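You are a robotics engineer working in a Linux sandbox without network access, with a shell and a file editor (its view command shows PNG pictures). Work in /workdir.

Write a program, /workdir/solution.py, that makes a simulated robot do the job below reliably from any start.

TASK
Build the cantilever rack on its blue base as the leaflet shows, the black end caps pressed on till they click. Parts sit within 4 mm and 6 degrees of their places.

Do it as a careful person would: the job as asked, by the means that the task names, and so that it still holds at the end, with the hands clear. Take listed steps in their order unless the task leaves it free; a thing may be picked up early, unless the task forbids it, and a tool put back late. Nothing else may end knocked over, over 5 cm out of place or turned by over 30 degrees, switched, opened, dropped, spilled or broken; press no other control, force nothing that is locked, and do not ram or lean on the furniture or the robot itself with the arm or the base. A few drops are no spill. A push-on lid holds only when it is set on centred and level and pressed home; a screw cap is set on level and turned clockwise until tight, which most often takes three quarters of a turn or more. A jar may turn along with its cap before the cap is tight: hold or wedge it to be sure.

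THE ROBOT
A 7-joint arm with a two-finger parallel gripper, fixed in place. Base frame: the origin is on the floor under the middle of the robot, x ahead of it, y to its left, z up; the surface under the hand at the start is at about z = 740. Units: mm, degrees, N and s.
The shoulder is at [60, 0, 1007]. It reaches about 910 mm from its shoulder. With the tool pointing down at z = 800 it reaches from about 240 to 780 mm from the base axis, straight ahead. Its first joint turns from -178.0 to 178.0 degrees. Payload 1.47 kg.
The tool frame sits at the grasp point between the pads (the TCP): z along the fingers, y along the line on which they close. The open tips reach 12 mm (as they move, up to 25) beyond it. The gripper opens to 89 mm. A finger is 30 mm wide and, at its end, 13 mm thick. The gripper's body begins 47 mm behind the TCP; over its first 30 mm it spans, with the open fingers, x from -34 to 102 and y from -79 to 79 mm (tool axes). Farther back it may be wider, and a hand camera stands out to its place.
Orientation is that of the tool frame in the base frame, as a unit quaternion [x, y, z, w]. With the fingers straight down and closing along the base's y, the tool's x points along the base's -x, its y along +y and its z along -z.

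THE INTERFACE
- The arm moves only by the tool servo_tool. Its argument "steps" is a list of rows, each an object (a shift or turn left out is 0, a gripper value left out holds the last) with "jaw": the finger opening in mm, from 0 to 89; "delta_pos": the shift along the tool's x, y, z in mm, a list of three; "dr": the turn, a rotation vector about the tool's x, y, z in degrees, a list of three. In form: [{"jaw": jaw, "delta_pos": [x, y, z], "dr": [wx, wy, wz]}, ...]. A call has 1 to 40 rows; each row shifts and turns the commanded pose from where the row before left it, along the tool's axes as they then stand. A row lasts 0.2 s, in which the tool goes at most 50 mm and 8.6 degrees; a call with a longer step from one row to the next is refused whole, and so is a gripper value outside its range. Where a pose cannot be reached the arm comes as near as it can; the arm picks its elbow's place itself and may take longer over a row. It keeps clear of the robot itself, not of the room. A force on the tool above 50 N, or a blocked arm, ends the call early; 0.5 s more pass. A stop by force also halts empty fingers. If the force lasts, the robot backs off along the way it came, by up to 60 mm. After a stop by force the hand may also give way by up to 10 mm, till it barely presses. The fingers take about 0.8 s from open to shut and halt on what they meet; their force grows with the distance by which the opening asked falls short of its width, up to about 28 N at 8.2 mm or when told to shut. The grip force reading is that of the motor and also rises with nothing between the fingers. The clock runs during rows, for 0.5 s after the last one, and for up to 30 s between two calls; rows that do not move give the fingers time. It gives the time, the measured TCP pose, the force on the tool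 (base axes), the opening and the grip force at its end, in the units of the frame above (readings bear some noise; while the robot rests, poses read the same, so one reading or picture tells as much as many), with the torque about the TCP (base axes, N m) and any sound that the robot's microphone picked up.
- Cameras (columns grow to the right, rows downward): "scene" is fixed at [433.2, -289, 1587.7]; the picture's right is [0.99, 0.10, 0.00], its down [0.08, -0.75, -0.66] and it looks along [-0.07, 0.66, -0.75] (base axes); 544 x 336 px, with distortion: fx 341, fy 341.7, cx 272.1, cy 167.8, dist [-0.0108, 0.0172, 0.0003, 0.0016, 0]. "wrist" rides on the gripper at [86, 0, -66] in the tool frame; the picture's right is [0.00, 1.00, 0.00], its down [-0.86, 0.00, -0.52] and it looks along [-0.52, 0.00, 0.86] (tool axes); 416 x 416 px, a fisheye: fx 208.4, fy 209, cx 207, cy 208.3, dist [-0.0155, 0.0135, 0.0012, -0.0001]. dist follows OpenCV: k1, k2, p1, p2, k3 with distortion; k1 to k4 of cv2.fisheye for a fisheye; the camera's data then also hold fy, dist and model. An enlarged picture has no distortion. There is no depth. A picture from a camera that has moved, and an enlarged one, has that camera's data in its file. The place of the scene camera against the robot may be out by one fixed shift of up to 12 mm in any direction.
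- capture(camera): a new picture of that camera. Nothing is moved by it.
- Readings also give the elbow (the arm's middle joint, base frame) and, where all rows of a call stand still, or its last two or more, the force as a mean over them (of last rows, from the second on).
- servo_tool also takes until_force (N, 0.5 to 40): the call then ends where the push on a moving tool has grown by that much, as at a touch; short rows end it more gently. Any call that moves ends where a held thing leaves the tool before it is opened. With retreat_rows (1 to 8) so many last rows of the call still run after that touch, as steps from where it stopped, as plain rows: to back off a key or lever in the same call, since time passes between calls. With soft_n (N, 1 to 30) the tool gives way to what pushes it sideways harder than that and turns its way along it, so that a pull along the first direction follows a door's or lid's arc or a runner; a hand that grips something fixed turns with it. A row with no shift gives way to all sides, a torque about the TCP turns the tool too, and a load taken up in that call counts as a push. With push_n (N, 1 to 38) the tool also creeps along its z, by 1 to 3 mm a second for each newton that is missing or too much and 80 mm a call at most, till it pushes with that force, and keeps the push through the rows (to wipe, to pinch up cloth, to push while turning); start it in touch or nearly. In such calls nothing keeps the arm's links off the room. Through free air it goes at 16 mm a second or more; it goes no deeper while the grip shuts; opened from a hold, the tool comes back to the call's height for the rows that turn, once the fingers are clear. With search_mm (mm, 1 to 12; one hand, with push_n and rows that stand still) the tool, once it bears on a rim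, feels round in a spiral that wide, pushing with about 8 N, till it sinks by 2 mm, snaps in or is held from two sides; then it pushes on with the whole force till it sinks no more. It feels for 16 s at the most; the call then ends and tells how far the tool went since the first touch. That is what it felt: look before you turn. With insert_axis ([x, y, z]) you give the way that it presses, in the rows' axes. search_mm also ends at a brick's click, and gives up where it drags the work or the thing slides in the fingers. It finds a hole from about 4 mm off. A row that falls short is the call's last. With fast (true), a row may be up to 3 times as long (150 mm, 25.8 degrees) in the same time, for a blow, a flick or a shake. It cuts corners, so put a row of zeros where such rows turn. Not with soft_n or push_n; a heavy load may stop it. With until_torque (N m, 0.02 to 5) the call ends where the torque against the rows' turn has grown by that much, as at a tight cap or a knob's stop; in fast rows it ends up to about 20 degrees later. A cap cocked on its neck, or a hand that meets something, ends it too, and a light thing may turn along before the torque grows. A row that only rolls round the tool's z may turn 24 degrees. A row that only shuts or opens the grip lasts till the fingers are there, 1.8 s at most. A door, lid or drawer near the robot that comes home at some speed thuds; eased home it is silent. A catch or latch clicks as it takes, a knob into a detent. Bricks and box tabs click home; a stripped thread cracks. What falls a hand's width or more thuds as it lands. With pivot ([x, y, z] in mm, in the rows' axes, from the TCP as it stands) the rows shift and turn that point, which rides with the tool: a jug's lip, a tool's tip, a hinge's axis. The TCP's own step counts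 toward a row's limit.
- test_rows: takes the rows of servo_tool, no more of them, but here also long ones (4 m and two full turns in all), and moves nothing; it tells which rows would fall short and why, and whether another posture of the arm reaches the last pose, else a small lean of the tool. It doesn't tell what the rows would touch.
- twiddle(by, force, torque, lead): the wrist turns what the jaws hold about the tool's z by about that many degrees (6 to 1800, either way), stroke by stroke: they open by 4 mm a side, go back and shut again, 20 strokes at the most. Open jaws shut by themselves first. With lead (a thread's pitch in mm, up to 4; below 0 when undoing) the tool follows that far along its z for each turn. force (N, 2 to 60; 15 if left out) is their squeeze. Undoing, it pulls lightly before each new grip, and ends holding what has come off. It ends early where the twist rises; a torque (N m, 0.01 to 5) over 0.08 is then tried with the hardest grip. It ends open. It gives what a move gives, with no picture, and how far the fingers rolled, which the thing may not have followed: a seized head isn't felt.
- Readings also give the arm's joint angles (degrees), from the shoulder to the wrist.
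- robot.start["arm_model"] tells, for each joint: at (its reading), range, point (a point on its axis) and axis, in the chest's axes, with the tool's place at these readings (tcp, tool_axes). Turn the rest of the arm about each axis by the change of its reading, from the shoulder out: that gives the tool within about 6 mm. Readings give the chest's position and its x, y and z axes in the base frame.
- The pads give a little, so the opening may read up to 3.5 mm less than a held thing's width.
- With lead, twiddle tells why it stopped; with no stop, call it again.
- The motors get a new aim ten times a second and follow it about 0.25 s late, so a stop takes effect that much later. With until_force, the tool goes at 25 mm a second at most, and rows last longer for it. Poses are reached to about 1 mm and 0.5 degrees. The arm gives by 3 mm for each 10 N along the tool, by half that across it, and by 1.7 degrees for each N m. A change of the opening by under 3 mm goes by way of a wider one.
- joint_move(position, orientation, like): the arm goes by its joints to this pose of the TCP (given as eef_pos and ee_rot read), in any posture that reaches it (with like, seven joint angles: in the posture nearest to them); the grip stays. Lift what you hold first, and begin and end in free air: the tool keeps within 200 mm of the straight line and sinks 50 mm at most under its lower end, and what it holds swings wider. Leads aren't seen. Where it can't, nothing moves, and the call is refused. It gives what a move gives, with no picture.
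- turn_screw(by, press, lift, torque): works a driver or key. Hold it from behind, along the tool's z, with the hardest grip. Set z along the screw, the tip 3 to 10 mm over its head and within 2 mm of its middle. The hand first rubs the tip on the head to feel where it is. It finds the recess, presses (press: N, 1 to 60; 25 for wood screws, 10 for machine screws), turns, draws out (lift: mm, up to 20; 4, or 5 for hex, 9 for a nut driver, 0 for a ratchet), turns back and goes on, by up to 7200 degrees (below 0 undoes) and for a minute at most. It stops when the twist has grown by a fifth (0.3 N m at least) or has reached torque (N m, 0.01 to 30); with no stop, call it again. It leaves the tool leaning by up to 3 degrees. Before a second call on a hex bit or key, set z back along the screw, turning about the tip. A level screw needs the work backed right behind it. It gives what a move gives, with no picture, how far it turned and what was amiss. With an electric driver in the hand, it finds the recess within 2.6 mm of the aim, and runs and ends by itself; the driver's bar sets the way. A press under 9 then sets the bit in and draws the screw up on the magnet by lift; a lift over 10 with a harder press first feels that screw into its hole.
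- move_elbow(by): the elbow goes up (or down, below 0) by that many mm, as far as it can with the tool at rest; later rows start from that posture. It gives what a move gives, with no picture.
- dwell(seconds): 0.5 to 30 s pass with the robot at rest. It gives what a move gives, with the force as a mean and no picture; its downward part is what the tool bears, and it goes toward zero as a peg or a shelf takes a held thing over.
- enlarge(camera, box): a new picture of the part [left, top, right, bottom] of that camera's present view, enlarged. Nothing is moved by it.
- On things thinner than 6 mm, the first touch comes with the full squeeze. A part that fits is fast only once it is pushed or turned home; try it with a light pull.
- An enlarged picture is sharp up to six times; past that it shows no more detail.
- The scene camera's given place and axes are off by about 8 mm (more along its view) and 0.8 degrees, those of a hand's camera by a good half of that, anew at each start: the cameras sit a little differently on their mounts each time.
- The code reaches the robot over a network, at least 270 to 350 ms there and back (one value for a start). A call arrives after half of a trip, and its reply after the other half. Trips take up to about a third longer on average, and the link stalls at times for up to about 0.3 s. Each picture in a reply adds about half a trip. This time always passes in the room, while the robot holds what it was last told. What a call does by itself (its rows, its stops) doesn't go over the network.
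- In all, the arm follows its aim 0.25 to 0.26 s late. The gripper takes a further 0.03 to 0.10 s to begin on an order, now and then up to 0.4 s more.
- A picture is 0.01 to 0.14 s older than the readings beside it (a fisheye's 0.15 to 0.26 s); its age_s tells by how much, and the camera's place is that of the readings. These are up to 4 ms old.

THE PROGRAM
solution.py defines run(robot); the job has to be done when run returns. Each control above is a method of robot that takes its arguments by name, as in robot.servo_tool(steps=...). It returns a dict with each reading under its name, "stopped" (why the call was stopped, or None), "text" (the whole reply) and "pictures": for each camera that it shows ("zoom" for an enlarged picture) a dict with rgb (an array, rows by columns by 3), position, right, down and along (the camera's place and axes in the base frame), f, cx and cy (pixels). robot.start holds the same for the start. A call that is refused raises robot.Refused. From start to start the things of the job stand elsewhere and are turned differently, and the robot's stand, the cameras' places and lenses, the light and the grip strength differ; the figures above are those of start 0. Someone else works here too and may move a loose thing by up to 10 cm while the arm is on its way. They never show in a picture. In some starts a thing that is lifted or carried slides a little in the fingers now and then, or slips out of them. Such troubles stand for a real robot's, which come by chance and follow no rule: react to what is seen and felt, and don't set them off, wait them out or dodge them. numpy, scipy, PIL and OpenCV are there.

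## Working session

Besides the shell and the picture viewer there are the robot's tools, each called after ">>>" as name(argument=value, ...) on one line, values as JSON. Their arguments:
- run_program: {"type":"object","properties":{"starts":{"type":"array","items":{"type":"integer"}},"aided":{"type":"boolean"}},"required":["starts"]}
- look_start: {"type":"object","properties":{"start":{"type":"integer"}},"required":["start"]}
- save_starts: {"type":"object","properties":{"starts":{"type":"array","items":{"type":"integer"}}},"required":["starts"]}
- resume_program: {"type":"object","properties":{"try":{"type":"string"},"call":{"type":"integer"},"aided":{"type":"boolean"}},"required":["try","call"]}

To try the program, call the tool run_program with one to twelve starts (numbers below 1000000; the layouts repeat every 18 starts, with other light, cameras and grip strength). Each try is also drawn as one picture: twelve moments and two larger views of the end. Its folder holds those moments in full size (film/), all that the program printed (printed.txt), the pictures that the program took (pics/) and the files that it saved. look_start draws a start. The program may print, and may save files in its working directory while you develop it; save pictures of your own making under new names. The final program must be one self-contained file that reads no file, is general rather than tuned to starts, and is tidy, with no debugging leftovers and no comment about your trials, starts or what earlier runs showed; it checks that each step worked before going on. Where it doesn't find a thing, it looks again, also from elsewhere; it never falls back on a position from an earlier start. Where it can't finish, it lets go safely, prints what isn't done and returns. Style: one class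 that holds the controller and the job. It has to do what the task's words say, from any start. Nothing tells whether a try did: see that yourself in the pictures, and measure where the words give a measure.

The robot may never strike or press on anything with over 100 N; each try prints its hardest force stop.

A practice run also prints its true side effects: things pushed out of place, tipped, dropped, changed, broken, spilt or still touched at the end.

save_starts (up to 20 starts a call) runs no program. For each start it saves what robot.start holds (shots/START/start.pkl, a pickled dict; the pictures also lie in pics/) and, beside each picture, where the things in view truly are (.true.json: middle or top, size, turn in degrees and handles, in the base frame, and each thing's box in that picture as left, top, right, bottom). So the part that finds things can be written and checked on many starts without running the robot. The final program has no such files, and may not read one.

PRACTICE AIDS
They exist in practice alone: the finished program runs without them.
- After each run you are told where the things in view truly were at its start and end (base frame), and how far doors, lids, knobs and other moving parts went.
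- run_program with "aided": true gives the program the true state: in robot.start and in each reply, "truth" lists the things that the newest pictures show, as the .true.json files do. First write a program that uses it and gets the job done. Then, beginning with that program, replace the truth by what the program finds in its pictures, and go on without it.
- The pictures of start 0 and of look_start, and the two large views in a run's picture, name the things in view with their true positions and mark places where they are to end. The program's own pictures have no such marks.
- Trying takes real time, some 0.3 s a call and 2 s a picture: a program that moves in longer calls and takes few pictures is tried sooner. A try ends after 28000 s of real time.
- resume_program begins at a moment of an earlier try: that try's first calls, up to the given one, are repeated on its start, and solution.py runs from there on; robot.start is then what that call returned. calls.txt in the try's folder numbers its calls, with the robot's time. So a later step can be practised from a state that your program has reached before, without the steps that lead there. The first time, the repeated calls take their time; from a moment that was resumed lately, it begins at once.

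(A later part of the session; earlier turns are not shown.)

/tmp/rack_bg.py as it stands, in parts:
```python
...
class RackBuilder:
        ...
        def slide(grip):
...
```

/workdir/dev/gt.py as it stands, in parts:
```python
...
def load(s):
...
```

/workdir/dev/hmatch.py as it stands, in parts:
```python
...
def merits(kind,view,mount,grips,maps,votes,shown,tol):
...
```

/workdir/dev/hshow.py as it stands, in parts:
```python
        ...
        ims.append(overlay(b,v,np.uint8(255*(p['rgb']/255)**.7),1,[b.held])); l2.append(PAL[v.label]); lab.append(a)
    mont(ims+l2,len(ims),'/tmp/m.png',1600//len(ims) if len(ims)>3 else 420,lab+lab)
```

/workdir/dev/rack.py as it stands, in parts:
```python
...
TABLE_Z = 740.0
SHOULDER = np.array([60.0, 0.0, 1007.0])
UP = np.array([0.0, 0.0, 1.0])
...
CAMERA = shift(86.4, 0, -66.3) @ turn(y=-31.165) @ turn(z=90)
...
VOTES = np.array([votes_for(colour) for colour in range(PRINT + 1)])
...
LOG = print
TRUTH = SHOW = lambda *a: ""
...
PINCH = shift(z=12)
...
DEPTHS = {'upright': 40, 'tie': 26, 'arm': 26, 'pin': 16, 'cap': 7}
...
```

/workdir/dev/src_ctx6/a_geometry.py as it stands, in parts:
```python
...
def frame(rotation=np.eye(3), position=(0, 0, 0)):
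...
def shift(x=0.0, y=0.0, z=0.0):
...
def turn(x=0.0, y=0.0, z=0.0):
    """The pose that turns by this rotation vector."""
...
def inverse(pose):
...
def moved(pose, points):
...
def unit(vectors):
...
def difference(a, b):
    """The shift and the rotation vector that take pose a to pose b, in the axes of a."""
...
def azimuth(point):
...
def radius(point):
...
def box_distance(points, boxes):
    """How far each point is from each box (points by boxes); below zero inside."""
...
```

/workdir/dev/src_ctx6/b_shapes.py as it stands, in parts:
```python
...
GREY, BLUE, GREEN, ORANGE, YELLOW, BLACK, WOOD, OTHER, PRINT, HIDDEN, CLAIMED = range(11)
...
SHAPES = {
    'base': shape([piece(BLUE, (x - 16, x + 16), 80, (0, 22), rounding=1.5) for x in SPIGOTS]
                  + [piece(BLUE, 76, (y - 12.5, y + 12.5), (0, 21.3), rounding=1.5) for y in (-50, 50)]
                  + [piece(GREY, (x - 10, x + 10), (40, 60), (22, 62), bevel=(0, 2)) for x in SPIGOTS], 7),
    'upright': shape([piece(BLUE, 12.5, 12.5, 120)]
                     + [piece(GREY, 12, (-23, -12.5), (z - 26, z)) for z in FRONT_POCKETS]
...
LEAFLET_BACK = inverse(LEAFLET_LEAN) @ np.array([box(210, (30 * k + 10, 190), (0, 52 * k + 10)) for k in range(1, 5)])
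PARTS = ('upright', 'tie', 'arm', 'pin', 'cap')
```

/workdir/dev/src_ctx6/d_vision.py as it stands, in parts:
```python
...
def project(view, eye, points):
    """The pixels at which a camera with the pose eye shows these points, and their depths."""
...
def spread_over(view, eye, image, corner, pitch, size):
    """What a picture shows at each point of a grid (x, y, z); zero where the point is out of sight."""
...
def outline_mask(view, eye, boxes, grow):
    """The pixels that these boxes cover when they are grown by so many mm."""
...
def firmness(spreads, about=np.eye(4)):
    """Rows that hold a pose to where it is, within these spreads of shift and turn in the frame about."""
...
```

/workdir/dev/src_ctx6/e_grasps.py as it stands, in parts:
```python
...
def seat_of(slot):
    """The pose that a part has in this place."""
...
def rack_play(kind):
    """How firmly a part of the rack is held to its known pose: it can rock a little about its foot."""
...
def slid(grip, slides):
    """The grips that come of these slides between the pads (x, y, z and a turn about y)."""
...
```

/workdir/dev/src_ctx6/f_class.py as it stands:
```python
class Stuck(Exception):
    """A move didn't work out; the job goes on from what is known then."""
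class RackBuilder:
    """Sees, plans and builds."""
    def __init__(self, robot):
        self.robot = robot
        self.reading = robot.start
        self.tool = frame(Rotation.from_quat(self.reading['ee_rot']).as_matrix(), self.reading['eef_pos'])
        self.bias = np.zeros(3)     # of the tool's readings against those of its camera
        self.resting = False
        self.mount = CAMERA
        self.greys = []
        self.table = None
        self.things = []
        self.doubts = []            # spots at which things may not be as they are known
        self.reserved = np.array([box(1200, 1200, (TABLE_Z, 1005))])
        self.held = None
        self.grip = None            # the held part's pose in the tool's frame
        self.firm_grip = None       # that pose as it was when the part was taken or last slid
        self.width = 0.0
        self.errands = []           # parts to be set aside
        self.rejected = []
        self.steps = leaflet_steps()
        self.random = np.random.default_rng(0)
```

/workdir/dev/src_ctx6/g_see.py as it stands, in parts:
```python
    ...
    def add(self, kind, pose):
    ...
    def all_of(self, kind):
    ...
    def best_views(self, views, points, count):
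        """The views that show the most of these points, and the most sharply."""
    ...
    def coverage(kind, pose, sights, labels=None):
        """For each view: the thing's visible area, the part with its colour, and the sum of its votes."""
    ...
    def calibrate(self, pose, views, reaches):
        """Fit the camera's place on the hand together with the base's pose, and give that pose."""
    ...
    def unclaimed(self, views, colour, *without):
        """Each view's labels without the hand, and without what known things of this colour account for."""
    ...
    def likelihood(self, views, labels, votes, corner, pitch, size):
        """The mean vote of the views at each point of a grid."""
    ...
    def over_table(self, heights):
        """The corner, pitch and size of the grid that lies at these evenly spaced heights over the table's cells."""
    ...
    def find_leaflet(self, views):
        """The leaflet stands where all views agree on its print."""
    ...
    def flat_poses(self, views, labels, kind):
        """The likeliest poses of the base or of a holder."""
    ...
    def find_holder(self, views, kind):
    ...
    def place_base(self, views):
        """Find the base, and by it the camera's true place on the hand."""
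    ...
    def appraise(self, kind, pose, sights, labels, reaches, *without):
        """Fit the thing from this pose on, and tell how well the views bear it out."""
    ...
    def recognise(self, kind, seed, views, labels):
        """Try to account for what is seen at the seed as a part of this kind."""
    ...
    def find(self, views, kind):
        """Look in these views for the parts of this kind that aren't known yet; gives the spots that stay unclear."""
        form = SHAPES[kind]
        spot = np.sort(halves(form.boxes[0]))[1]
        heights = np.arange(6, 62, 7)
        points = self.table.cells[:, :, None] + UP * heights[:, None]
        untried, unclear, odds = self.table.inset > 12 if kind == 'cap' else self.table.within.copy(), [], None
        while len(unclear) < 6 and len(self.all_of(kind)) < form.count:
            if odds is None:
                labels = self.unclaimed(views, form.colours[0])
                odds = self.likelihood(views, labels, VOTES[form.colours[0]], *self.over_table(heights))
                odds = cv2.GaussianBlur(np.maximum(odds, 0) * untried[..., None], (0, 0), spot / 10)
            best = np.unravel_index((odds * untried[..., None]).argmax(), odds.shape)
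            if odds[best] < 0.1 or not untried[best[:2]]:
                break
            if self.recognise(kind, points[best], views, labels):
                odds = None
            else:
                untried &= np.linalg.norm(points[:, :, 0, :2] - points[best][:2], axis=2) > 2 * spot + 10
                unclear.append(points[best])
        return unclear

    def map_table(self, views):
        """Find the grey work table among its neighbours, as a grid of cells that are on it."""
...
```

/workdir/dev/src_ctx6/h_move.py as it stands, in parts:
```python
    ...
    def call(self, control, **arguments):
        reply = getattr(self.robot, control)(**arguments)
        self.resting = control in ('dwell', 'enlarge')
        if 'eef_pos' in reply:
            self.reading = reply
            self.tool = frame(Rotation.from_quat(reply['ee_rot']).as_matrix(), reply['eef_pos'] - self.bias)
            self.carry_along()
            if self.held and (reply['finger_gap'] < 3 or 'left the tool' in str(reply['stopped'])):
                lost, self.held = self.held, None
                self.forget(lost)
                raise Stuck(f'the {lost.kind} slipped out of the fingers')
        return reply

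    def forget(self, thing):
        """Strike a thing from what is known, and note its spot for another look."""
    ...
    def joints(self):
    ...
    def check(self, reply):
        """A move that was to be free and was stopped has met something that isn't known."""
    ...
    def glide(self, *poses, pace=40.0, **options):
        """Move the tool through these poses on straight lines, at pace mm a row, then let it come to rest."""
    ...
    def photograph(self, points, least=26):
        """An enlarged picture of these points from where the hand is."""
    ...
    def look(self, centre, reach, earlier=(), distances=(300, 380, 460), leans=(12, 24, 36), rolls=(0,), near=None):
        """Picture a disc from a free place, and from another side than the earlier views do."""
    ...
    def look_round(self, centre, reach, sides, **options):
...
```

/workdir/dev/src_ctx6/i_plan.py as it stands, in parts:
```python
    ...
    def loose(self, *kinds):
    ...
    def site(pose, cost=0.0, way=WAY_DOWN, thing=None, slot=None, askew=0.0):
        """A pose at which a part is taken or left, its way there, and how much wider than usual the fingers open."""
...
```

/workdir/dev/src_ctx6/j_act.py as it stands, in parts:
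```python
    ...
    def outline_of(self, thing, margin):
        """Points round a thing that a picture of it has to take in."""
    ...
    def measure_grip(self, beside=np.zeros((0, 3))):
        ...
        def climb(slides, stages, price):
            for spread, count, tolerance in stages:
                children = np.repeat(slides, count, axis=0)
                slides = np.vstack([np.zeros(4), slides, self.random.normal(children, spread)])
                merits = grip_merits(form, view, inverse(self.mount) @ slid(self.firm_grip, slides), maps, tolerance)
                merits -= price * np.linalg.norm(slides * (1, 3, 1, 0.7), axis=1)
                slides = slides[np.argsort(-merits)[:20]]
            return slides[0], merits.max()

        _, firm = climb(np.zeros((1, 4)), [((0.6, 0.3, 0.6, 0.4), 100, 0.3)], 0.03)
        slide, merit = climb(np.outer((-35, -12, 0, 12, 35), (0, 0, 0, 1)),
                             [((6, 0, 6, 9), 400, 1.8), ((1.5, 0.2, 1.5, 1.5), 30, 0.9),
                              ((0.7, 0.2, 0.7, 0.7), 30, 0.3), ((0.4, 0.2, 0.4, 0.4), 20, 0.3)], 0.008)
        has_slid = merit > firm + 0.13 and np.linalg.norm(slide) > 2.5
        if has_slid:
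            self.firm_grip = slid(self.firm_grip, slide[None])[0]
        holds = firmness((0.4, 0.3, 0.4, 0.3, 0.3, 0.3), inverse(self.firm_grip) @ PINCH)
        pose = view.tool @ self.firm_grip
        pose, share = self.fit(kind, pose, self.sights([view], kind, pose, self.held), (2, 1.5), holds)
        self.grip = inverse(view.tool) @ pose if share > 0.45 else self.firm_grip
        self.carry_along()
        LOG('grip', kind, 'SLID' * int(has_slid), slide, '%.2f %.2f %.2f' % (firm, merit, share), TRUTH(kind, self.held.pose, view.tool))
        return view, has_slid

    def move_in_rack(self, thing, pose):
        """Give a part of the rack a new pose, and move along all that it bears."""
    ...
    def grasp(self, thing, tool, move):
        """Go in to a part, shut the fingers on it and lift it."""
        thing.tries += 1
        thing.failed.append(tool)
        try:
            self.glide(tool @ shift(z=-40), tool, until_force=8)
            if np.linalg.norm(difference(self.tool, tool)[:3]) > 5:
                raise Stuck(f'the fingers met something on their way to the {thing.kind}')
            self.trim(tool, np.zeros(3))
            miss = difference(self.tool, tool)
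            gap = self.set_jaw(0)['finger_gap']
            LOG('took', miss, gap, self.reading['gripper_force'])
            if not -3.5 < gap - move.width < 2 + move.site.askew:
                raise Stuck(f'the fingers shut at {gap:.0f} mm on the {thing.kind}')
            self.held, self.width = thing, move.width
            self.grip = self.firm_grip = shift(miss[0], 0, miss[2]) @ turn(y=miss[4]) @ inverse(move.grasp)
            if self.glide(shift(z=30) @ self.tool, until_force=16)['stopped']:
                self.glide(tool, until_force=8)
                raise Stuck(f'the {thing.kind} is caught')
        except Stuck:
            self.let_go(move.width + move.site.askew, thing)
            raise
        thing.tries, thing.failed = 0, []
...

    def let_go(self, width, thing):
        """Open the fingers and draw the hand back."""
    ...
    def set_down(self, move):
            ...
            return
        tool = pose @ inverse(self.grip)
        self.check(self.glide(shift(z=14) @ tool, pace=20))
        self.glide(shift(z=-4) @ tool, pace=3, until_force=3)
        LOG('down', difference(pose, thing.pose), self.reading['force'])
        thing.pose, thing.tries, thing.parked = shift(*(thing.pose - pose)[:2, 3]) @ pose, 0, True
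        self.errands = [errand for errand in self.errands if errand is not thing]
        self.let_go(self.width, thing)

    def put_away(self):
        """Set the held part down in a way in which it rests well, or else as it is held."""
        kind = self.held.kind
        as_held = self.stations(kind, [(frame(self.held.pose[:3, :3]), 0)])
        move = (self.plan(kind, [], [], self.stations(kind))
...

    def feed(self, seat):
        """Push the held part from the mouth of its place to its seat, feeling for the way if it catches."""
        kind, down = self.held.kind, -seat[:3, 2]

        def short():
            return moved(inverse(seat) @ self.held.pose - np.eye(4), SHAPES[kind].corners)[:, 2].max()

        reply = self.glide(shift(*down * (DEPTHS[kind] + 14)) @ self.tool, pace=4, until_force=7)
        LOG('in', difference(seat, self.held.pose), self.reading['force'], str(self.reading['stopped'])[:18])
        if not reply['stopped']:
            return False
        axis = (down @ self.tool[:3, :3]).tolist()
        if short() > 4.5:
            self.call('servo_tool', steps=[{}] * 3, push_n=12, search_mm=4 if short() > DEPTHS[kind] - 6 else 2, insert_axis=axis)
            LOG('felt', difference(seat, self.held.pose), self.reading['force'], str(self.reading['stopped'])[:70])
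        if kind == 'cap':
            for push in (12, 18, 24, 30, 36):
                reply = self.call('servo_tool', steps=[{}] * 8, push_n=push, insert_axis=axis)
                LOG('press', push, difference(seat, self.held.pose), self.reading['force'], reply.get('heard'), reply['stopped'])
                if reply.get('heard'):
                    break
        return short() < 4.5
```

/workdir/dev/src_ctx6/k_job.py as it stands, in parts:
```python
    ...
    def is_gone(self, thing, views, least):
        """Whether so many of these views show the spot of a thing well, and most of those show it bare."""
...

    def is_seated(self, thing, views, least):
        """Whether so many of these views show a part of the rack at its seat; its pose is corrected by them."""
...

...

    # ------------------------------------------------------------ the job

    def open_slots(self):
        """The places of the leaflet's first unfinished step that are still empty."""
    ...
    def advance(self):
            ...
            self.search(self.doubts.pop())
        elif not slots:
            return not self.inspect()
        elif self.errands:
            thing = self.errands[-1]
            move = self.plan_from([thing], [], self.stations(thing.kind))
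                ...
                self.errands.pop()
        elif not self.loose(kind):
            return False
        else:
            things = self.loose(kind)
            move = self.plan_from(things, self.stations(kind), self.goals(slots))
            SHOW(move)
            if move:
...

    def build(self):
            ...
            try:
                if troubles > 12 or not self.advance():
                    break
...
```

```bash
cd /workdir/dev; python3 - <<'E'
import re
def sub(f,a,b,n=1):
    s=open('src/'+f).read(); assert s.count(a)>=1,(f,a); open('src/'+f,'w').write(s.replace(a,b) if n==0 else s.replace(a,b,n))
# sounds
sub('h_move.py',"""        self.resting = control in ('dwell', 'enlarge')
""","""        self.resting = control in ('dwell', 'enlarge')
        self.heard += str(reply.get('heard', ''))
""")
sub('f_class.py',"""        self.resting = False
""","""        self.resting = False
        self.heard = ''
""")
s=open('src/j_act.py').read()
a=s.index("    def feed(self, seat):")
s=s[:a]+'''    def feed(self, seat):
        """Push the held part from the mouth of its place to its seat, feeling for the way where it catches."""
        kind, down = self.held.kind, -seat[:3, 2]
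        axis = (down @ self.tool[:3, :3]).tolist()

        def short():
            return moved(inverse(seat) @ self.held.pose - np.eye(4), SHAPES[kind].corners)[:, 2].max()

        self.heard = ''
        for force in (7, 12, 18):
            reply = self.glide(shift(*down * (short() + 11)) @ self.tool, pace=4, until_force=force)
            LOG('in', difference(seat, self.held.pose), self.reading['force'], str(reply['stopped'])[:18], self.heard)
            before = short()
            if before > 4.5 and reply['stopped'] and 'snap' not in self.heard:
                self.call('servo_tool', steps=[{}] * 3, push_n=12, search_mm=4 if before > DEPTHS[kind] - 6 else 2,
                          insert_axis=axis)
                LOG('felt', difference(seat, self.held.pose), self.reading['force'], str(self.reading['stopped'])[:70], self.heard)
            if 'snap' in self.heard if kind == 'cap' else reply['stopped'] and short() < 4.5:
                return True
            if not reply['stopped'] or short() > max(before - 3, 4.5):
                return kind == 'upright' and reply['stopped'] and short() < 20
        return False
'''
s=s.replace('''        self.let_go(self.width, thing)
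        if not self.is_seated(thing, [self.photograph(self.outline_of(thing, 20))], 1):
            self.inspect()
''','''        self.let_go(self.width, thing)
        if 'pop' in self.heard.split('snap')[-1]:
            self.unseat(thing)
        elif not self.is_seated(thing, [self.photograph(self.outline_of(thing, 20))]):
            self.examine(thing)
''')
s=s.replace('''        has_slid = merit > firm + 0.13 and np.linalg.norm(slide) > 2.5
        if has_slid:
            self.firm_grip = slid(self.firm_grip, slide[None])[0]
        holds = firmness((0.4, 0.3, 0.4, 0.3, 0.3, 0.3), inverse(self.firm_grip) @ PINCH)
        pose = view.tool @ self.firm_grip
        pose, share = self.fit(kind, pose, self.sights([view], kind, pose, self.held), (2, 1.5), holds)
        self.grip = inverse(view.tool) @ pose if share > 0.45 else self.firm_grip
''','''        has_slid = merit > firm + 0.13 and np.linalg.norm(slide) > 2.5
        grip, share = refine(self.firm_grip)
        if has_slid:
            new_grip, new_share = refine(slid(self.firm_grip, slide[None])[0])
            LOG('shares', round(share, 2), round(new_share, 2))
            has_slid = kind != 'upright' or (np.linalg.norm(slide) > 5 and new_share > max(share + 0.1, 0.55))
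        if has_slid:
            self.firm_grip, grip, share = slid(self.firm_grip, slide[None])[0], new_grip, new_share
        self.grip = grip if share > 0.45 else self.firm_grip
''')
s=s.replace('''            return slides[0], merits.max()

''','''            return slides[0], merits.max()

        def refine(grip):
            holds = firmness((0.4, 0.3, 0.4, 0.3, 0.3, 0.3), inverse(grip) @ PINCH)
            sights = self.sights([view], kind, view.tool @ grip, self.held)
            pose, share = self.fit(kind, view.tool @ grip, sights, (2, 1.5), holds)
            return inverse(view.tool) @ pose, share

''')
s=s.replace('''        self.check(self.glide(shift(z=14) @ tool, pace=20))
        self.glide(shift(z=-4) @ tool, pace=3, until_force=3)
''','''        self.check(self.glide(shift(z=25) @ tool, pace=20))
        self.glide(shift(z=-5) @ tool, pace=3, until_force=3)
''')
s=s.replace('''            if not -3.5 < gap - move.width < 2 + move.site.askew:
''','''            if gap < 3:
                self.rejected.append(thing.pose[:3, 3])
                self.forget(thing)
            if not -3.5 < gap - move.width < 2 + move.site.askew:
''')
open('src/j_act.py','w').write(s)

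s=open('src/k_job.py').read()
a=s.index("    def is_seated("); b=s.index("    # ------------------------------------------------------------ the job")
s=s[:a]+'''    def is_seated(self, thing, views):
        """Whether these views show a part of the rack at its seat."""
        kind, seat = thing.kind, seat_of(thing.slot)
        sights = self.sights(views, kind, thing.pose, thing)
        pose, share = self.fit(kind, thing.pose, sights, (4, 3, 2), rack_play(kind))
        area, right, _ = self.coverage(kind, pose, sights).T
        off = difference(seat, pose)
        LOG('seated', kind, off, round(share, 2), right / (area + 1), TRUTH(kind, pose))
        return share > 0.4 and (right > 0.5 * area + 20).any() and np.linalg.norm(off[:3]) < 3.5

    def unseat(self, thing):
        LOG('UNSEAT', thing.kind)
        thing.slot.part = thing.slot = None

    def examine(self, thing):
        """Look closely at a part of the rack; strike it off if it is gone, and loosen it if it stands proud."""
        kind, seat = thing.kind, seat_of(thing.slot)
        views = self.look_round(seat[:3, 3], SHAPES[kind].reach + 35, 3, distances=(240, 320, 400), leans=(35, 50, 65))
        if any(bearer is thing.slot for other in self.rack() for bearer, _ in other.slot.seats):
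            return
        sights = self.sights(views, kind, seat, thing)
        labels = self.unclaimed(views, SHAPES[kind].colours[0], thing)
        fits = [self.appraise(kind, seat @ shift(z=rise), sights, labels, (4, 3, 2), thing)
                for rise in np.arange(0, DEPTHS[kind] + 4, 5)]
        best = max(fits, key=lambda fit: fit.score)
        off = difference(seat, best.pose)
        LOG('examine', kind, off, round(best.share, 2), best.sound, TRUTH(kind, best.pose))
        if best.sound and best.share > 0.5 and np.linalg.norm(off[:3]) > 4:
            thing.pose = best.pose
            self.unseat(thing)
        elif not best.sound and self.is_gone(thing, views, 2):
            self.forget(thing)

    def inspect(self):
        """Look the rack over from three sides, find it anew if it has been moved, and examine what looks amiss."""
        base, rack = self.steps[0][0].part, self.rack()
        views = self.look_round(base.pose[:3, 3] + 110 * UP, 260, 3, distances=(440, 520), leans=(36, 48))
        labels = self.unclaimed(views, BLUE, base)
        best = None
        for poses in ([base.pose], None):
            if not (best and best.sound and best.share > 0.6):
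                fits = [self.appraise('base', pose, self.sights(views, 'base', pose, *rack), labels, (12, 8, 5, 3, 2))
                        for pose in poses or self.flat_poses(views, self.unclaimed(views, BLUE, *rack), 'base')]
                best = max(fits + [best] * bool(best), key=lambda fit: fit.score * fit.sound)
        LOG('inspect', difference(base.pose, best.pose), round(best.share, 2), best.sound, TRUTH('base', best.pose))
        if best.sound and np.linalg.norm(difference(base.pose, best.pose)) > 1.5:
            self.move_in_rack(base, best.pose)
        for thing in rack[::-1]:
            if thing is not base and not self.is_seated(thing, views):
                self.examine(thing)

    def missing(self):
        return [kind for kind in HOLDERS + PARTS if len(self.all_of(kind)) < SHAPES[kind].count]

    def update(self, views):
        """Strike off what these views show to be gone, and find in them what is missing; gives the unclear spots."""
        self.things = [thing for thing in self.things
                       if thing.slot or thing is self.held or thing.kind == 'leaflet' or not self.is_gone(thing, views, 2)]
        for kind in self.missing():
            if kind in HOLDERS:
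                self.find_holder(views, kind)
        for slot in self.open_slots():
            if slot.kind in self.missing():
                self.find_in_place(views, slot)
        return [spot for kind in self.missing() if kind in PARTS for spot in self.find(views, kind)]

    def find_in_place(self, views, slot):
        """A part that slipped out over its place may have dropped into it."""
        kind, seat = slot.kind, seat_of(slot)
        labels = self.unclaimed(views, SHAPES[kind].colours[0])
        fit = self.appraise(kind, seat, self.sights(views, kind, seat), labels, (4, 3, 2))
        if fit.sound and fit.share > 0.5:
            thing = self.add(kind, fit.pose)
            if kind != 'cap' and np.linalg.norm(difference(seat, fit.pose)[:3]) < 3:
                thing.slot, slot.part, thing.pose = slot, thing, seat

    def search(self, spot, reach=210):
        """Look round a spot where things may have changed."""
        spot = np.r_[spot[:2], TABLE_Z + 15]
        unclear = self.update(self.look_round(spot, reach, 3, distances=(300 + reach / 2, 380 + reach / 2)))
        LOG('search', spot, self.missing())
        return unclear

    def overview(self, *headings):
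        """Wide pictures from high up, in these directions."""
        return [view for heading in sorted(headings, key=lambda angle: abs(angle - self.joints[0]))
                for view in self.look(np.r_[SHOULDER[:2], TABLE_Z] + 540 * turn(z=heading)[:3, 0], 900,
                                      distances=(620, 660), leans=(6, 14, 22))]

    def survey(self, wide):
        """Picture the table patch by patch from three sides each, most closely where the wide views show things."""
        bare = self.likelihood(wide, self.unclaimed(wide, GREY), VOTES[GREY], *self.over_table([10]))
        cells = self.table.cells.reshape(-1, 3)
        busy = cv2.blur(np.float32(bare[..., 0] < 0.15), (15, 15)).ravel() * (self.table.inset.ravel() > 15) > 0.02
        usable = (self.table.inset.ravel() > 0) & (radius(cells) < 900)
        for leaflet in self.all_of('leaflet'):
            usable &= box_distance(cells, leaflet.pose @ LEAFLET_BACK).min(1) > 40
        cells = cells[usable & (busy | (np.arange(len(cells)) % 7 == 0))]
        centres, patches = kmeans2(cells, 6, minit='++', seed=self.random)
        views = []
        for k in np.argsort(azimuth(centres) * np.sign(azimuth(self.table.top[:3, 3]) - self.joints[0] + 0.01)):
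            reach = np.percentile(np.linalg.norm(cells[patches == k] - centres[k], axis=1), 97) + 60
            views += self.look_round(centres[k] + 30 * UP, reach, 3, distances=(420, 500))
        return views

    def take_stock(self, views):
        """Find what is missing in these views, and look more closely at the spots that they leave unclear."""
        unclear = self.update(views)
        for _ in range(5):
            if unclear and set(self.missing()) & set(PARTS):
                spot = unclear[0]
                unclear = [other for other in unclear if np.linalg.norm(other - spot) > 70]
                self.search(spot, 130)
        LOG('stock', self.missing(), [(t.kind, t.pose[:3, 3].round(), TRUTH(t.kind, t.pose)) for t in self.all_of('cap')])

    def explore(self):
        """Find the table and all that stands on it, keeping above everything until that is done."""
        self.glide(shift(z=max(1120 - self.tool[2, 3], 10)) @ self.tool)
        wide = self.overview(azimuth(self.tool[:3, 3]))
        self.map_table(wide)
        wide += self.overview(*azimuth(self.table.top[:3, 3]) + np.array([-22, 22]))
        self.map_table(wide)
        self.find_leaflet(wide)
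        views, base = [], None
        while not base:
            if len(views) > 50:
                raise Stuck('the base is not in sight')
            views += self.survey(wide)
            self.find_leaflet(wide + views)
            base = self.place_base(views)
        for roll in (90, -90):
            views += self.look(base.pose[:3, 3], 150, views[-1:], distances=(380, 460), rolls=(roll,))
        base.pose = self.calibrate(base.pose, views, (6, 4, 3, 2, 2))
        base.slot, self.steps[0][0].part = self.steps[0][0], base
        LOG('mount', difference(CAMERA, self.mount), TRUTH('base', base.pose))
        self.map_table(wide + views)
        self.take_stock(views)
        self.reserved = np.zeros((0, 4, 4))

'''+s[b:]
s=s.replace('''        elif not slots:
            return not self.inspect()
''','''        elif not slots:
            self.inspect()
            return bool(self.open_slots())
''')
s=s.replace('''        elif not self.loose(kind):
            return False
''','''        elif not self.loose(kind):
            self.surveys += 1
            self.rejected = []
            self.take_stock(self.survey(self.overview(*azimuth(self.table.top[:3, 3]) + np.array([-22, 22]))))
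            return self.surveys < 4 or bool(self.loose(kind))
''')
s=s.replace("troubles > 12","troubles > 25")
s+='''
    def finish(self):
        """Set down what is still held, and take the hand up and away."""
        for step in [self.put_away] * 3 + [lambda: self.overview(self.joints[0])]:
            try:
                if self.held or step != self.put_away:
                    step()
            except (Stuck, self.robot.Refused) as trouble:
                print(f'Trouble: {trouble}.')

    def run(self):
        try:
            self.explore()
            self.build()
        except (Stuck, self.robot.Refused) as trouble:
            print(f'Trouble: {trouble}.')
        self.finish()
        left = [slot.kind for step in self.steps[1:] for slot in step if not slot.part]
        print(f"Not done. Still to be fitted: {', '.join(left)}." if left else 'The rack is built.')


def run(robot):
    RackBuilder(robot).run()
'''
open('src/k_job.py','w').write(s)
sub('f_class.py',"        self.rejected = []\n","        self.rejected = []          # spots at which a close look didn't bear out a part\n        self.surveys = 0\n")
sub('b_shapes.py',"PARTS = (","HOLDERS = ('arm holder', 'upright holder', 'tie holder', 'pin holder')\nPARTS = (")
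sub('g_see.py',"""        while len(unclear) < 6 and""","""        for place in self.rejected:
            if sum(np.linalg.norm(other - place) < 10 for other in self.rejected) > 1:
                untried &= np.linalg.norm(self.table.cells[..., :2] - place[:2], axis=2) > 25
        while len(unclear) < 6 and""")
E
python3 build.py; cat > t_see.py <<'E'
from gt import *
def diff(b,s):
    th=pickle.load(open(f'/workdir/dev/gt/{45+(s-45)%18}.pkl','rb'))[0]; out=[]
    for k,p in th:
        if k not in ('arm','tie','upright','pin'): continue
        c=b.all_of(k)
        if not c: continue
        x=min(c,key=lambda x:np.linalg.norm(x.pose[:3,3]-p[:3,3])); d=difference(p,x.pose); a=np.linalg.norm(d[3:]) if k!='pin' else np.degrees(np.arccos(min(1,p[:3,2]@x.pose[:3,2])))
        if np.linalg.norm(d[:3])>3.5 or a>9: out.append('%s@%s d%.0f a%.0f'%(k,p[:3,3].astype(int).tolist(),np.linalg.norm(d[:3]),a))
    return {k:f.count-len(b.all_of(k)) for k,f in SHAPES.items() if len(b.all_of(k))!=f.count},out
def see(s,dbg=None):
    b,P,V=load(s); t=time.time()
    b.map_table(V[:3]); b.find_leaflet(V[:21]); B=b.place_base(V[3:21])
    if not B: print(s,'no base'); return b,P,V
    B.pose=b.calibrate(B.pose,V[3:],(6,4,3,2,2)); b.map_table(V); B.slot=b.steps[0][0]; B.slot.part=B
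    un=b.update(V[3:])
    print(s,'L%d'%(s%18),int(time.time()-t),*diff(b,s),[(*t.pose[:3,3].astype(int).tolist(),int(np.degrees(np.arccos(t.pose[2,2])))) for t in b.all_of('cap')],'unclear',[u[:2].astype(int).tolist() for u in un],flush=True)
    pickle.dump(([(x.kind,x.pose) for x in b.things],b.mount,b.table),open(f'/tmp/w{s}.pkl','wb'))
    return b,P,V
def one(s): see(s)
if __name__=='__main__':
    from multiprocessing import Pool
    with Pool(2) as p: p.map(one,list(map(int,sys.argv[1:])),1)
E
export OMP_NUM_THREADS=1 OPENBLAS_NUM_THREADS=1; time python3 t_see.py $(seq 45 66) 2>&1 | sort -n | cut -c1-260
```

```text
45 L9 21 {} [] [(606, 335, 748, 0), (398, 87, 748, 0)] unclear [[702, 672], [1110, 258], [786, 582], [924, 450]]
46 L10 20 {'cap': 2, 'tie holder': 1} ['tie@[478, 408, 762] d1 a180', 'tie@[501, 475, 762] d1 a180'] [] unclear [[846, 582], [924, 504], [984, 444], [954, 474], [876, 552], [810, 618]]
47 L11 16 {} ['tie@[477, -268, 762] d2 a180', 'tie@[622, -388, 760] d18 a87'] [(311, -728, 749, 0), (375, -668, 749, 0)] unclear [[870, -816]]
48 L12 15 {'cap': 2} [] [] unclear [[18, 264], [60, 258], [-18, 270], [186, 918], [222, 918], [258, 918]]
49 L13 24 {'cap': 1} ['arm@[59, 310, 754] d4 a6'] [(583, 293, 747, 59)] unclear [[894, 270], [-78, 264], [-42, 264], [12, 264], [48, 264], [408, 924], [342, 924]]
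50 L14 31 {'upright': 1, 'cap': 1} ['upright@[502, -51, 859] d87 a3'] [(572, 52, 748, 0)] unclear [[480, -72], [510, -48], [732, -192], [474, -24], [-144, 672], [846, -78], [690, 684], [1110, 258], [390, 90], [714, 654], [816, 558], [918, 462]]
51 L15 24 {} [] [(292, -648, 747, 0), (254, -467, 748, 0)] unclear []
52 L16 23 {} [] [(94, 225, 742, 90), (248, 286, 749, 0)] unclear []
53 L17 25 {} [] [(437, -189, 749, 0), (386, -152, 749, 0)] unclear [[972, 54], [966, -282]]
54 L0 30 {} ['arm@[-12, 468, 746] d27 a178'] [(328, 154, 749, 0), (562, 48, 749, 29)] unclear [[720, 648], [846, 522], [822, 552]]
55 L1 26 {} ['tie@[530, 449, 761] d4 a10'] [(753, 18, 748, 0), (810, 293, 751, 90)] unclear [[870, 570]]
56 L2 28 {'upright': 1, 'pin': 1, 'cap': 1} ['upright@[594, 84, 860] d158 a105', 'pin@[609, 31, 758] d146 a93', 'pin@[491, 114, 754] d7 a25'] [(647, 100, 750, 89)] unclear [[594, 84], [600, 48], [888, 54], [852, 18], [720, -120], [792, -48], [612, 30], [1074, 
57 L3 23 {'cap': 1} [] [(476, 386, 749, 0)] unclear [[24, 312], [60, 312], [708, 966], [426, 972], [462, 972], [288, 972]]
58 L4 26 {'cap': 2} ['arm@[-119, 391, 750] d4 a8'] [] unclear [[906, 684], [906, 294], [906, 720], [888, 648], [-84, 264], [408, 924], [618, 342], [-42, 264], [372, 924], [414, 468]]
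59 L5 25 {'tie holder': 1} ['tie@[308, 516, 762] d1 a180', 'tie@[306, 566, 762] d1 a180'] [(81, 232, 749, 89), (130, 237, 755, 150)] unclear [[-78, 270], [-24, 270], [24, 270], [60, 270]]
60 L6 32 {'pin holder': 1} ['tie@[424, 476, 788] d25 a180'] [(671, 21, 750, 150), (629, 54, 748, 0)] unclear []
61 L7 24 {} ['arm@[330, 600, 759] d19 a90', 'tie@[513, 323, 762] d5 a5', 'tie@[563, 311, 765] d3 a180'] [(286, 244, 751, 59), (950, 218, 747, 0)] unclear [[924, 30], [924, -204], [924, -18], [924, 78], [924, -270]]
62 L8 28 {'cap': 2} [] [] unclear [[1014, -270], [1020, -78], [1020, -36], [1014, -306], [1020, 102], [1014, -234]]
63 L9 40 {'cap': 1, 'tie holder': 1} [] [(606, 335, 748, 0)] unclear [[894, 474], [924, 444], [1074, 300], [774, 594], [870, 504], [1110, 264]]
64 L10 38 {'cap': 2, 'tie holder': 1} ['tie@[501, 475, 762] d1 a180'] [] unclear [[1134, 288], [996, 432], [870, 558], [900, 528], [966, 462], [930, 498]]
65 L11 33 {} ['tie@[622, -388, 760] d17 a85'] [(375, -669, 748, 0), (311, -728, 748, 0)] unclear [[858, -834], [864, -792], [870, -714]]
66 L12 31 {'cap': 2} [] [] unclear [[474, 918], [750, 918], [714, 918], [510, 918], [366, 918], [678, 918]]
real	5m24.427s
user	10m7.841s
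sys	0m3.711s
```

```bash
cd /workdir/dev; cat > ortho.py <<'E'
from gt import *
def wload(s):
    b,P,V=load(s); th,b.mount,b.table=pickle.load(open(f'/tmp/w{s}.pkl','rb'))
    for k,p in th: b.add(k,p)
    return b,P,V
def ortho(s,px=2.0,z=12):
    b,P,V=wload(s); T=b.table.top; R=frame(unit(T[:3,:3].T).T,T[:3,3]); n=(int(1300/px),int(800/px),1)
    L=[]
    for p,v in zip(P[3:],V[3:]):
        im=p['rgb'].astype(np.float32)+1; eye=v.tool@b.mount; im[outline_mask(v,eye,v.hand,4)]=0
        a=spread_over(v,inverse(R)@eye,im,(-650,-400,z),(px,px,1),n)[:,:,0]; a[a.min(2)<.9]=np.nan; L.append(a)
    import warnings; warnings.simplefilter('ignore')
    im=np.nan_to_num(np.nanmedian(L,0)).clip(0,255).astype(np.uint8).transpose(1,0,2)[::-1].copy()
    def pix(p):
        q=moved(inverse(R),p); return np.int32(np.c_[(q[:,0]+650)/px,(400-q[:,1])/px])
    cv2.polylines(im,[pix(moved(T,CORNERS[[0,2,6,4]]*[1,1,0]))],True,(255,0,255))
    for t in b.things:
        if t.kind=='cap': cv2.circle(im,tuple(pix(t.pose[None,:3,3])[0].tolist()),12,(255,0,0))
        elif 'holder' in t.kind: cv2.polylines(im,[pix(moved(t.pose@SHAPES[t.kind].boxes[0],CORNERS[[0,2,6,4]]))],True,(0,255,255))
    cv2.putText(im,'%d L%d'%(s,s%18),(5,20),0,.7,(255,255,0),2)
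    return im
if __name__=='__main__':
    from multiprocessing import Pool
    with Pool(2) as p: I=p.map(ortho,list(map(int,sys.argv[1:])),1)
    I+=[0*I[0]]*(len(I)%2)
    cv2.imwrite('/tmp/m.png',np.vstack([np.hstack(I[k:k+2]) for k in range(0,len(I),2)])[...,::-1])
E
python3 ortho.py 46 48 50 56 58 62
```

```text
(no output)
```

View /tmp/m.png

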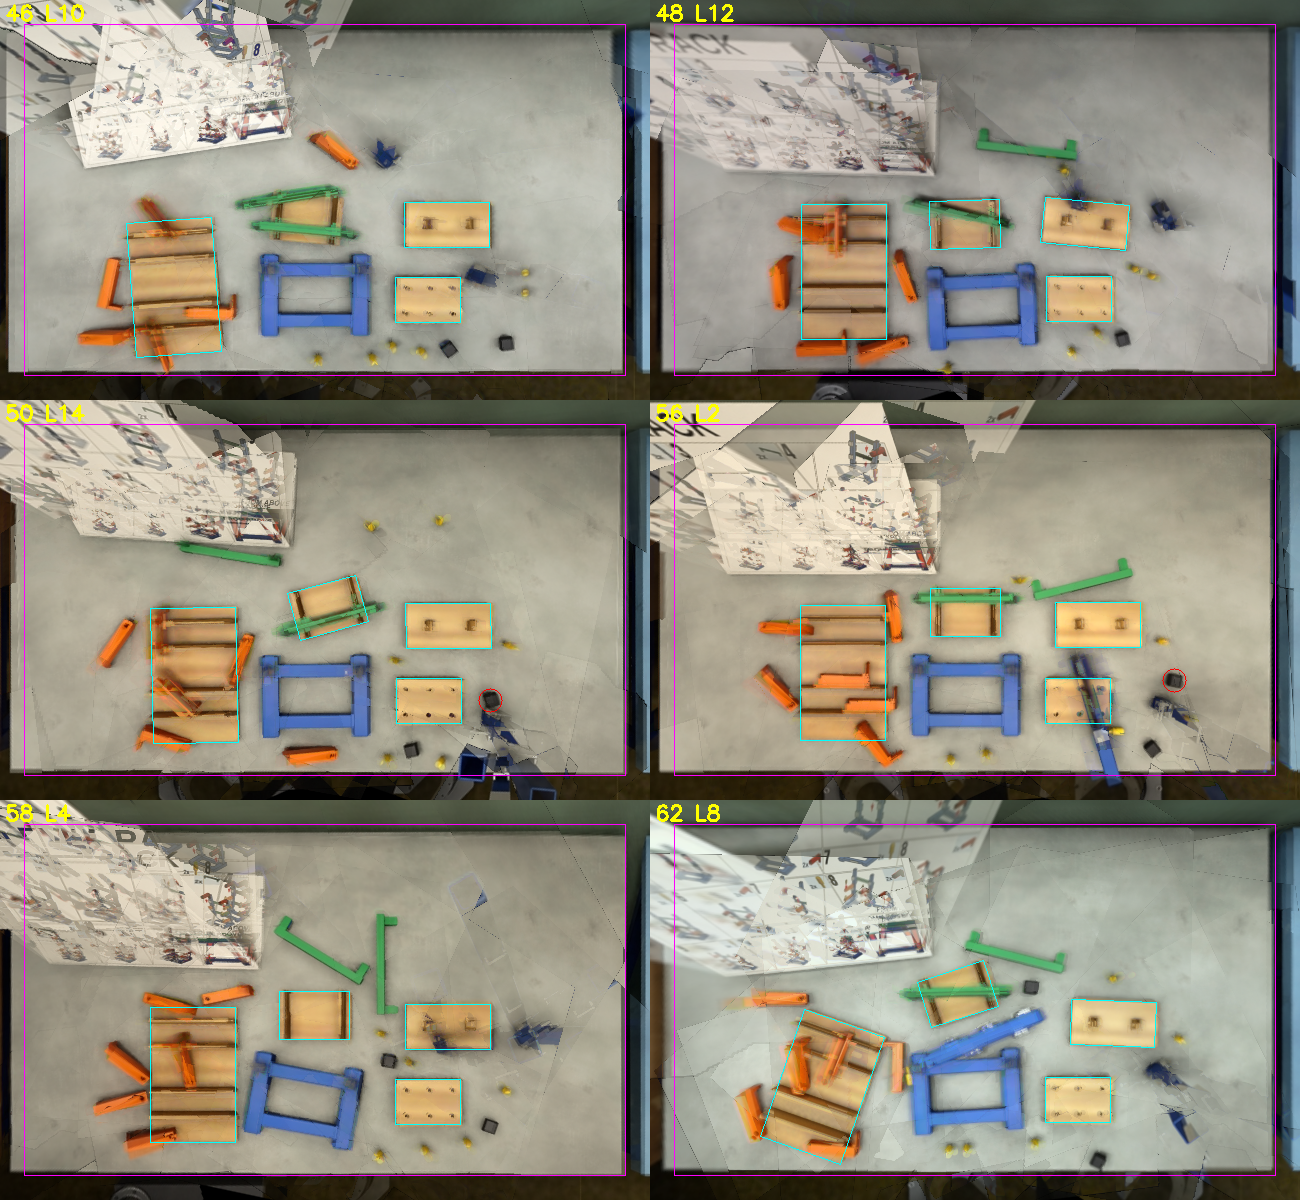

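```bash
cd /workdir/dev; export OMP_NUM_THREADS=1 OPENBLAS_NUM_THREADS=1; cat > t9.py <<'E'
from ortho import *
s=int(sys.argv[1]); kind=sys.argv[2]; seeds=eval(sys.argv[3])
b,P,V=wload(s); V=V[3:]; P=P[3:]; rack.DEBUG=print; ims=[]
for sd in seeds:
    sd=np.array(sd,float); b.things=[t for t in b.things if t.kind!=kind or np.linalg.norm(t.pose[:2,3]-sd[:2])>30]
    print('seed',sd); r=b.recognise(kind,sd,V,b.unclaimed(V,SHAPES[kind].colours[0]))
    w=max(SHAPES[kind].reach*1.6,40); c=sd+(100*UP if kind=='upright' else 0)
    for v in b.best_views(V,c+10*CORNERS,6):
        px,d=project(v,v.tool@b.mount,c); h=w*v.f/d; M=np.array([[100/h,0,100-px[0]*100/h],[0,100/h,100-px[1]*100/h]])
        ims.append(np.vstack([cv2.warpAffine(x,M,(200,200)) for x in (P[V.index(v)]['rgb'],PAL[v.label])]))
    ims+=[0*ims[0]]*(-len(ims)%6)
cv2.imwrite('/tmp/m.png',np.vstack([np.hstack(ims[k:k+6]) for k in range(0,len(ims),6)])[...,::-1])
E
python3 t9.py 50 upright "[(502,-51,760)]" | tail -14; cp /tmp/m.png /tmp/m1.png; python3 t9.py 58 cap "[(618,342,750),(414,468,750)]" | tail -24; python3 -c "
import cv2,numpy as np; cv2.imwrite('/tmp/m.png',np.vstack([cv2.imread('/tmp/m1.png'),cv2.imread('/tmp/m.png')]))"
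```

```text
upright [ 398.81 -130.94  794.62] [-0.95 -0.3   0.01] 0.27 1 0.29 0.75 349
upright [ 410.68 -123.53  798.11] [-0.86 -0.46 -0.22] 0.21 1 0.29 0.75 380
upright [ 397.45 -129.34  810.89] [ 0.98 -0.18  0.01] 0.22 1 0.42 0.75 465
upright [ 424.44 -112.32  809.48] [ 0.84 -0.37  0.4 ] 0.24 1 0.33 0.75 494
upright [ 350.78 -170.81  826.58] [ 0.95  0.25 -0.17] 0.28 1 0.84 0.75 603
upright [ 378.84 -153.1   850.43] [0.74 0.67 0.05] 0.37 1 0.9 0.75 848
upright [ 383.71 -149.15  857.5 ] [0.73 0.68 0.07] 0.46 1 0.91 0.75 968
upright [ 388.32 -157.3   854.4 ] [ 0.68 -0.73  0.07] 0.4 1 0.63 0.75 453
upright [ 381.96 -149.26  853.61] [-0.76 -0.64  0.08] 0.46 1 0.61 0.75 464
upright [ 385.75 -149.97  860.69] [-0.66  0.75  0.06] 0.49 1 0.77 0.75 821
upright [ 379.27 -149.05  842.64] [ 0.8  -0.58 -0.14] 0.32 1 0.64 0.75 388
upright [ 385.51 -159.34  852.63] [-0.68 -0.73 -0.04] 0.28 1 0.58 0.75 337
upright [ 381.44 -150.75  855.93] [-0.76  0.64 -0.04] 0.4 1 0.61 0.75 462
upright [ 387.01 -159.91  854.15] [ 0.68  0.73 -0.03] 0.47 1 0.57 0.75 447
seed [618. 342. 750.]
cap [615.42 340.59 749.82] [-0.87  0.5  -0.  ] 0.3 6 0.61 0.7633915119611957 492
cap [617.24 338.65 744.57] [-1.  0. -0.] 0.45 6 0.64 0.7376318280860467 649
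cap [617.1  340.68 750.35] [-0.5   0.87  0.  ] 0.32 6 0.49 0.7846344868160948 430
cap [617.61 340.95 749.25] [-0.87  0.5   0.  ] 0.32 6 0.6 0.7418914617017831 464
cap [614.8  340.57 750.31] [-0.5   0.87  0.  ] 0.34 6 0.6 0.7830661824070981 506
cap [617.11 339.51 746.33] [-1. -0. -0.] 0.45 6 0.63 0.8072785717949482 700
cap [618.52 340.68 748.18] [-1.  0.  0.] 0.43 6 0.61 0.8872057524147188 728
cap [617.29 341.25 748.13] [-1. -0.  0.] 0.35 6 0.59 0.8851061682633073 607
cap [617.27 339.43 749.16] [ 0. -0. -1.] 0.29 6 0.55 1.0 613
cap [617.52 339.1  749.49] [ 1. -0. -0.] 0.37 6 0.59 0.949241379657142 680
cap [616.42 338.85 746.38] [-0. -0.  1.] 0.23 6 0.57 0.9438603002804098 731
seed [414. 468. 750.]
cap [415.52 472.01 751.24] [-0.87  0.5  -0.  ] 0.32 6 0.65 0.8211864240044776 584
cap [414.63 472.19 750.3 ] [-0.5   0.87  0.  ] 0.34 6 0.72 0.7827252735519743 622
cap [416.1  470.75 747.53] [-1. -0.  0.] 0.44 6 0.76 0.8574524612534725 824
cap [414.09 470.95 747.37] [-0.87  0.5  -0.  ] 0.34 6 0.75 0.6734675238855776 590
cap [414.63 470.11 747.17] [-0.5   0.87 -0.  ] 0.42 6 0.65 0.6666336321496095 605
cap [416.11 470.66 747.06] [-1. -0.  0.] 0.46 6 0.76 0.8364207424023382 831
cap [414.11 472.36 747.59] [-1.  0. -0.] 0.43 6 0.72 0.8593897136042957 765
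cap [413.37 471.17 748.42] [-1.  0.  0.] 0.42 6 0.73 0.8981814659485603 802
cap [415.65 471.23 748.96] [-0.  0. -1.] 0.21 6 0.61 1.0 511
cap [415.89 472.55 745.79] [ 1.  0. -0.] 0.41 6 0.71 0.7840692066645617 664
cap [416.17 473.15 748.15] [0. 0. 1.] 0.26 6 0.63 1.0 890
```

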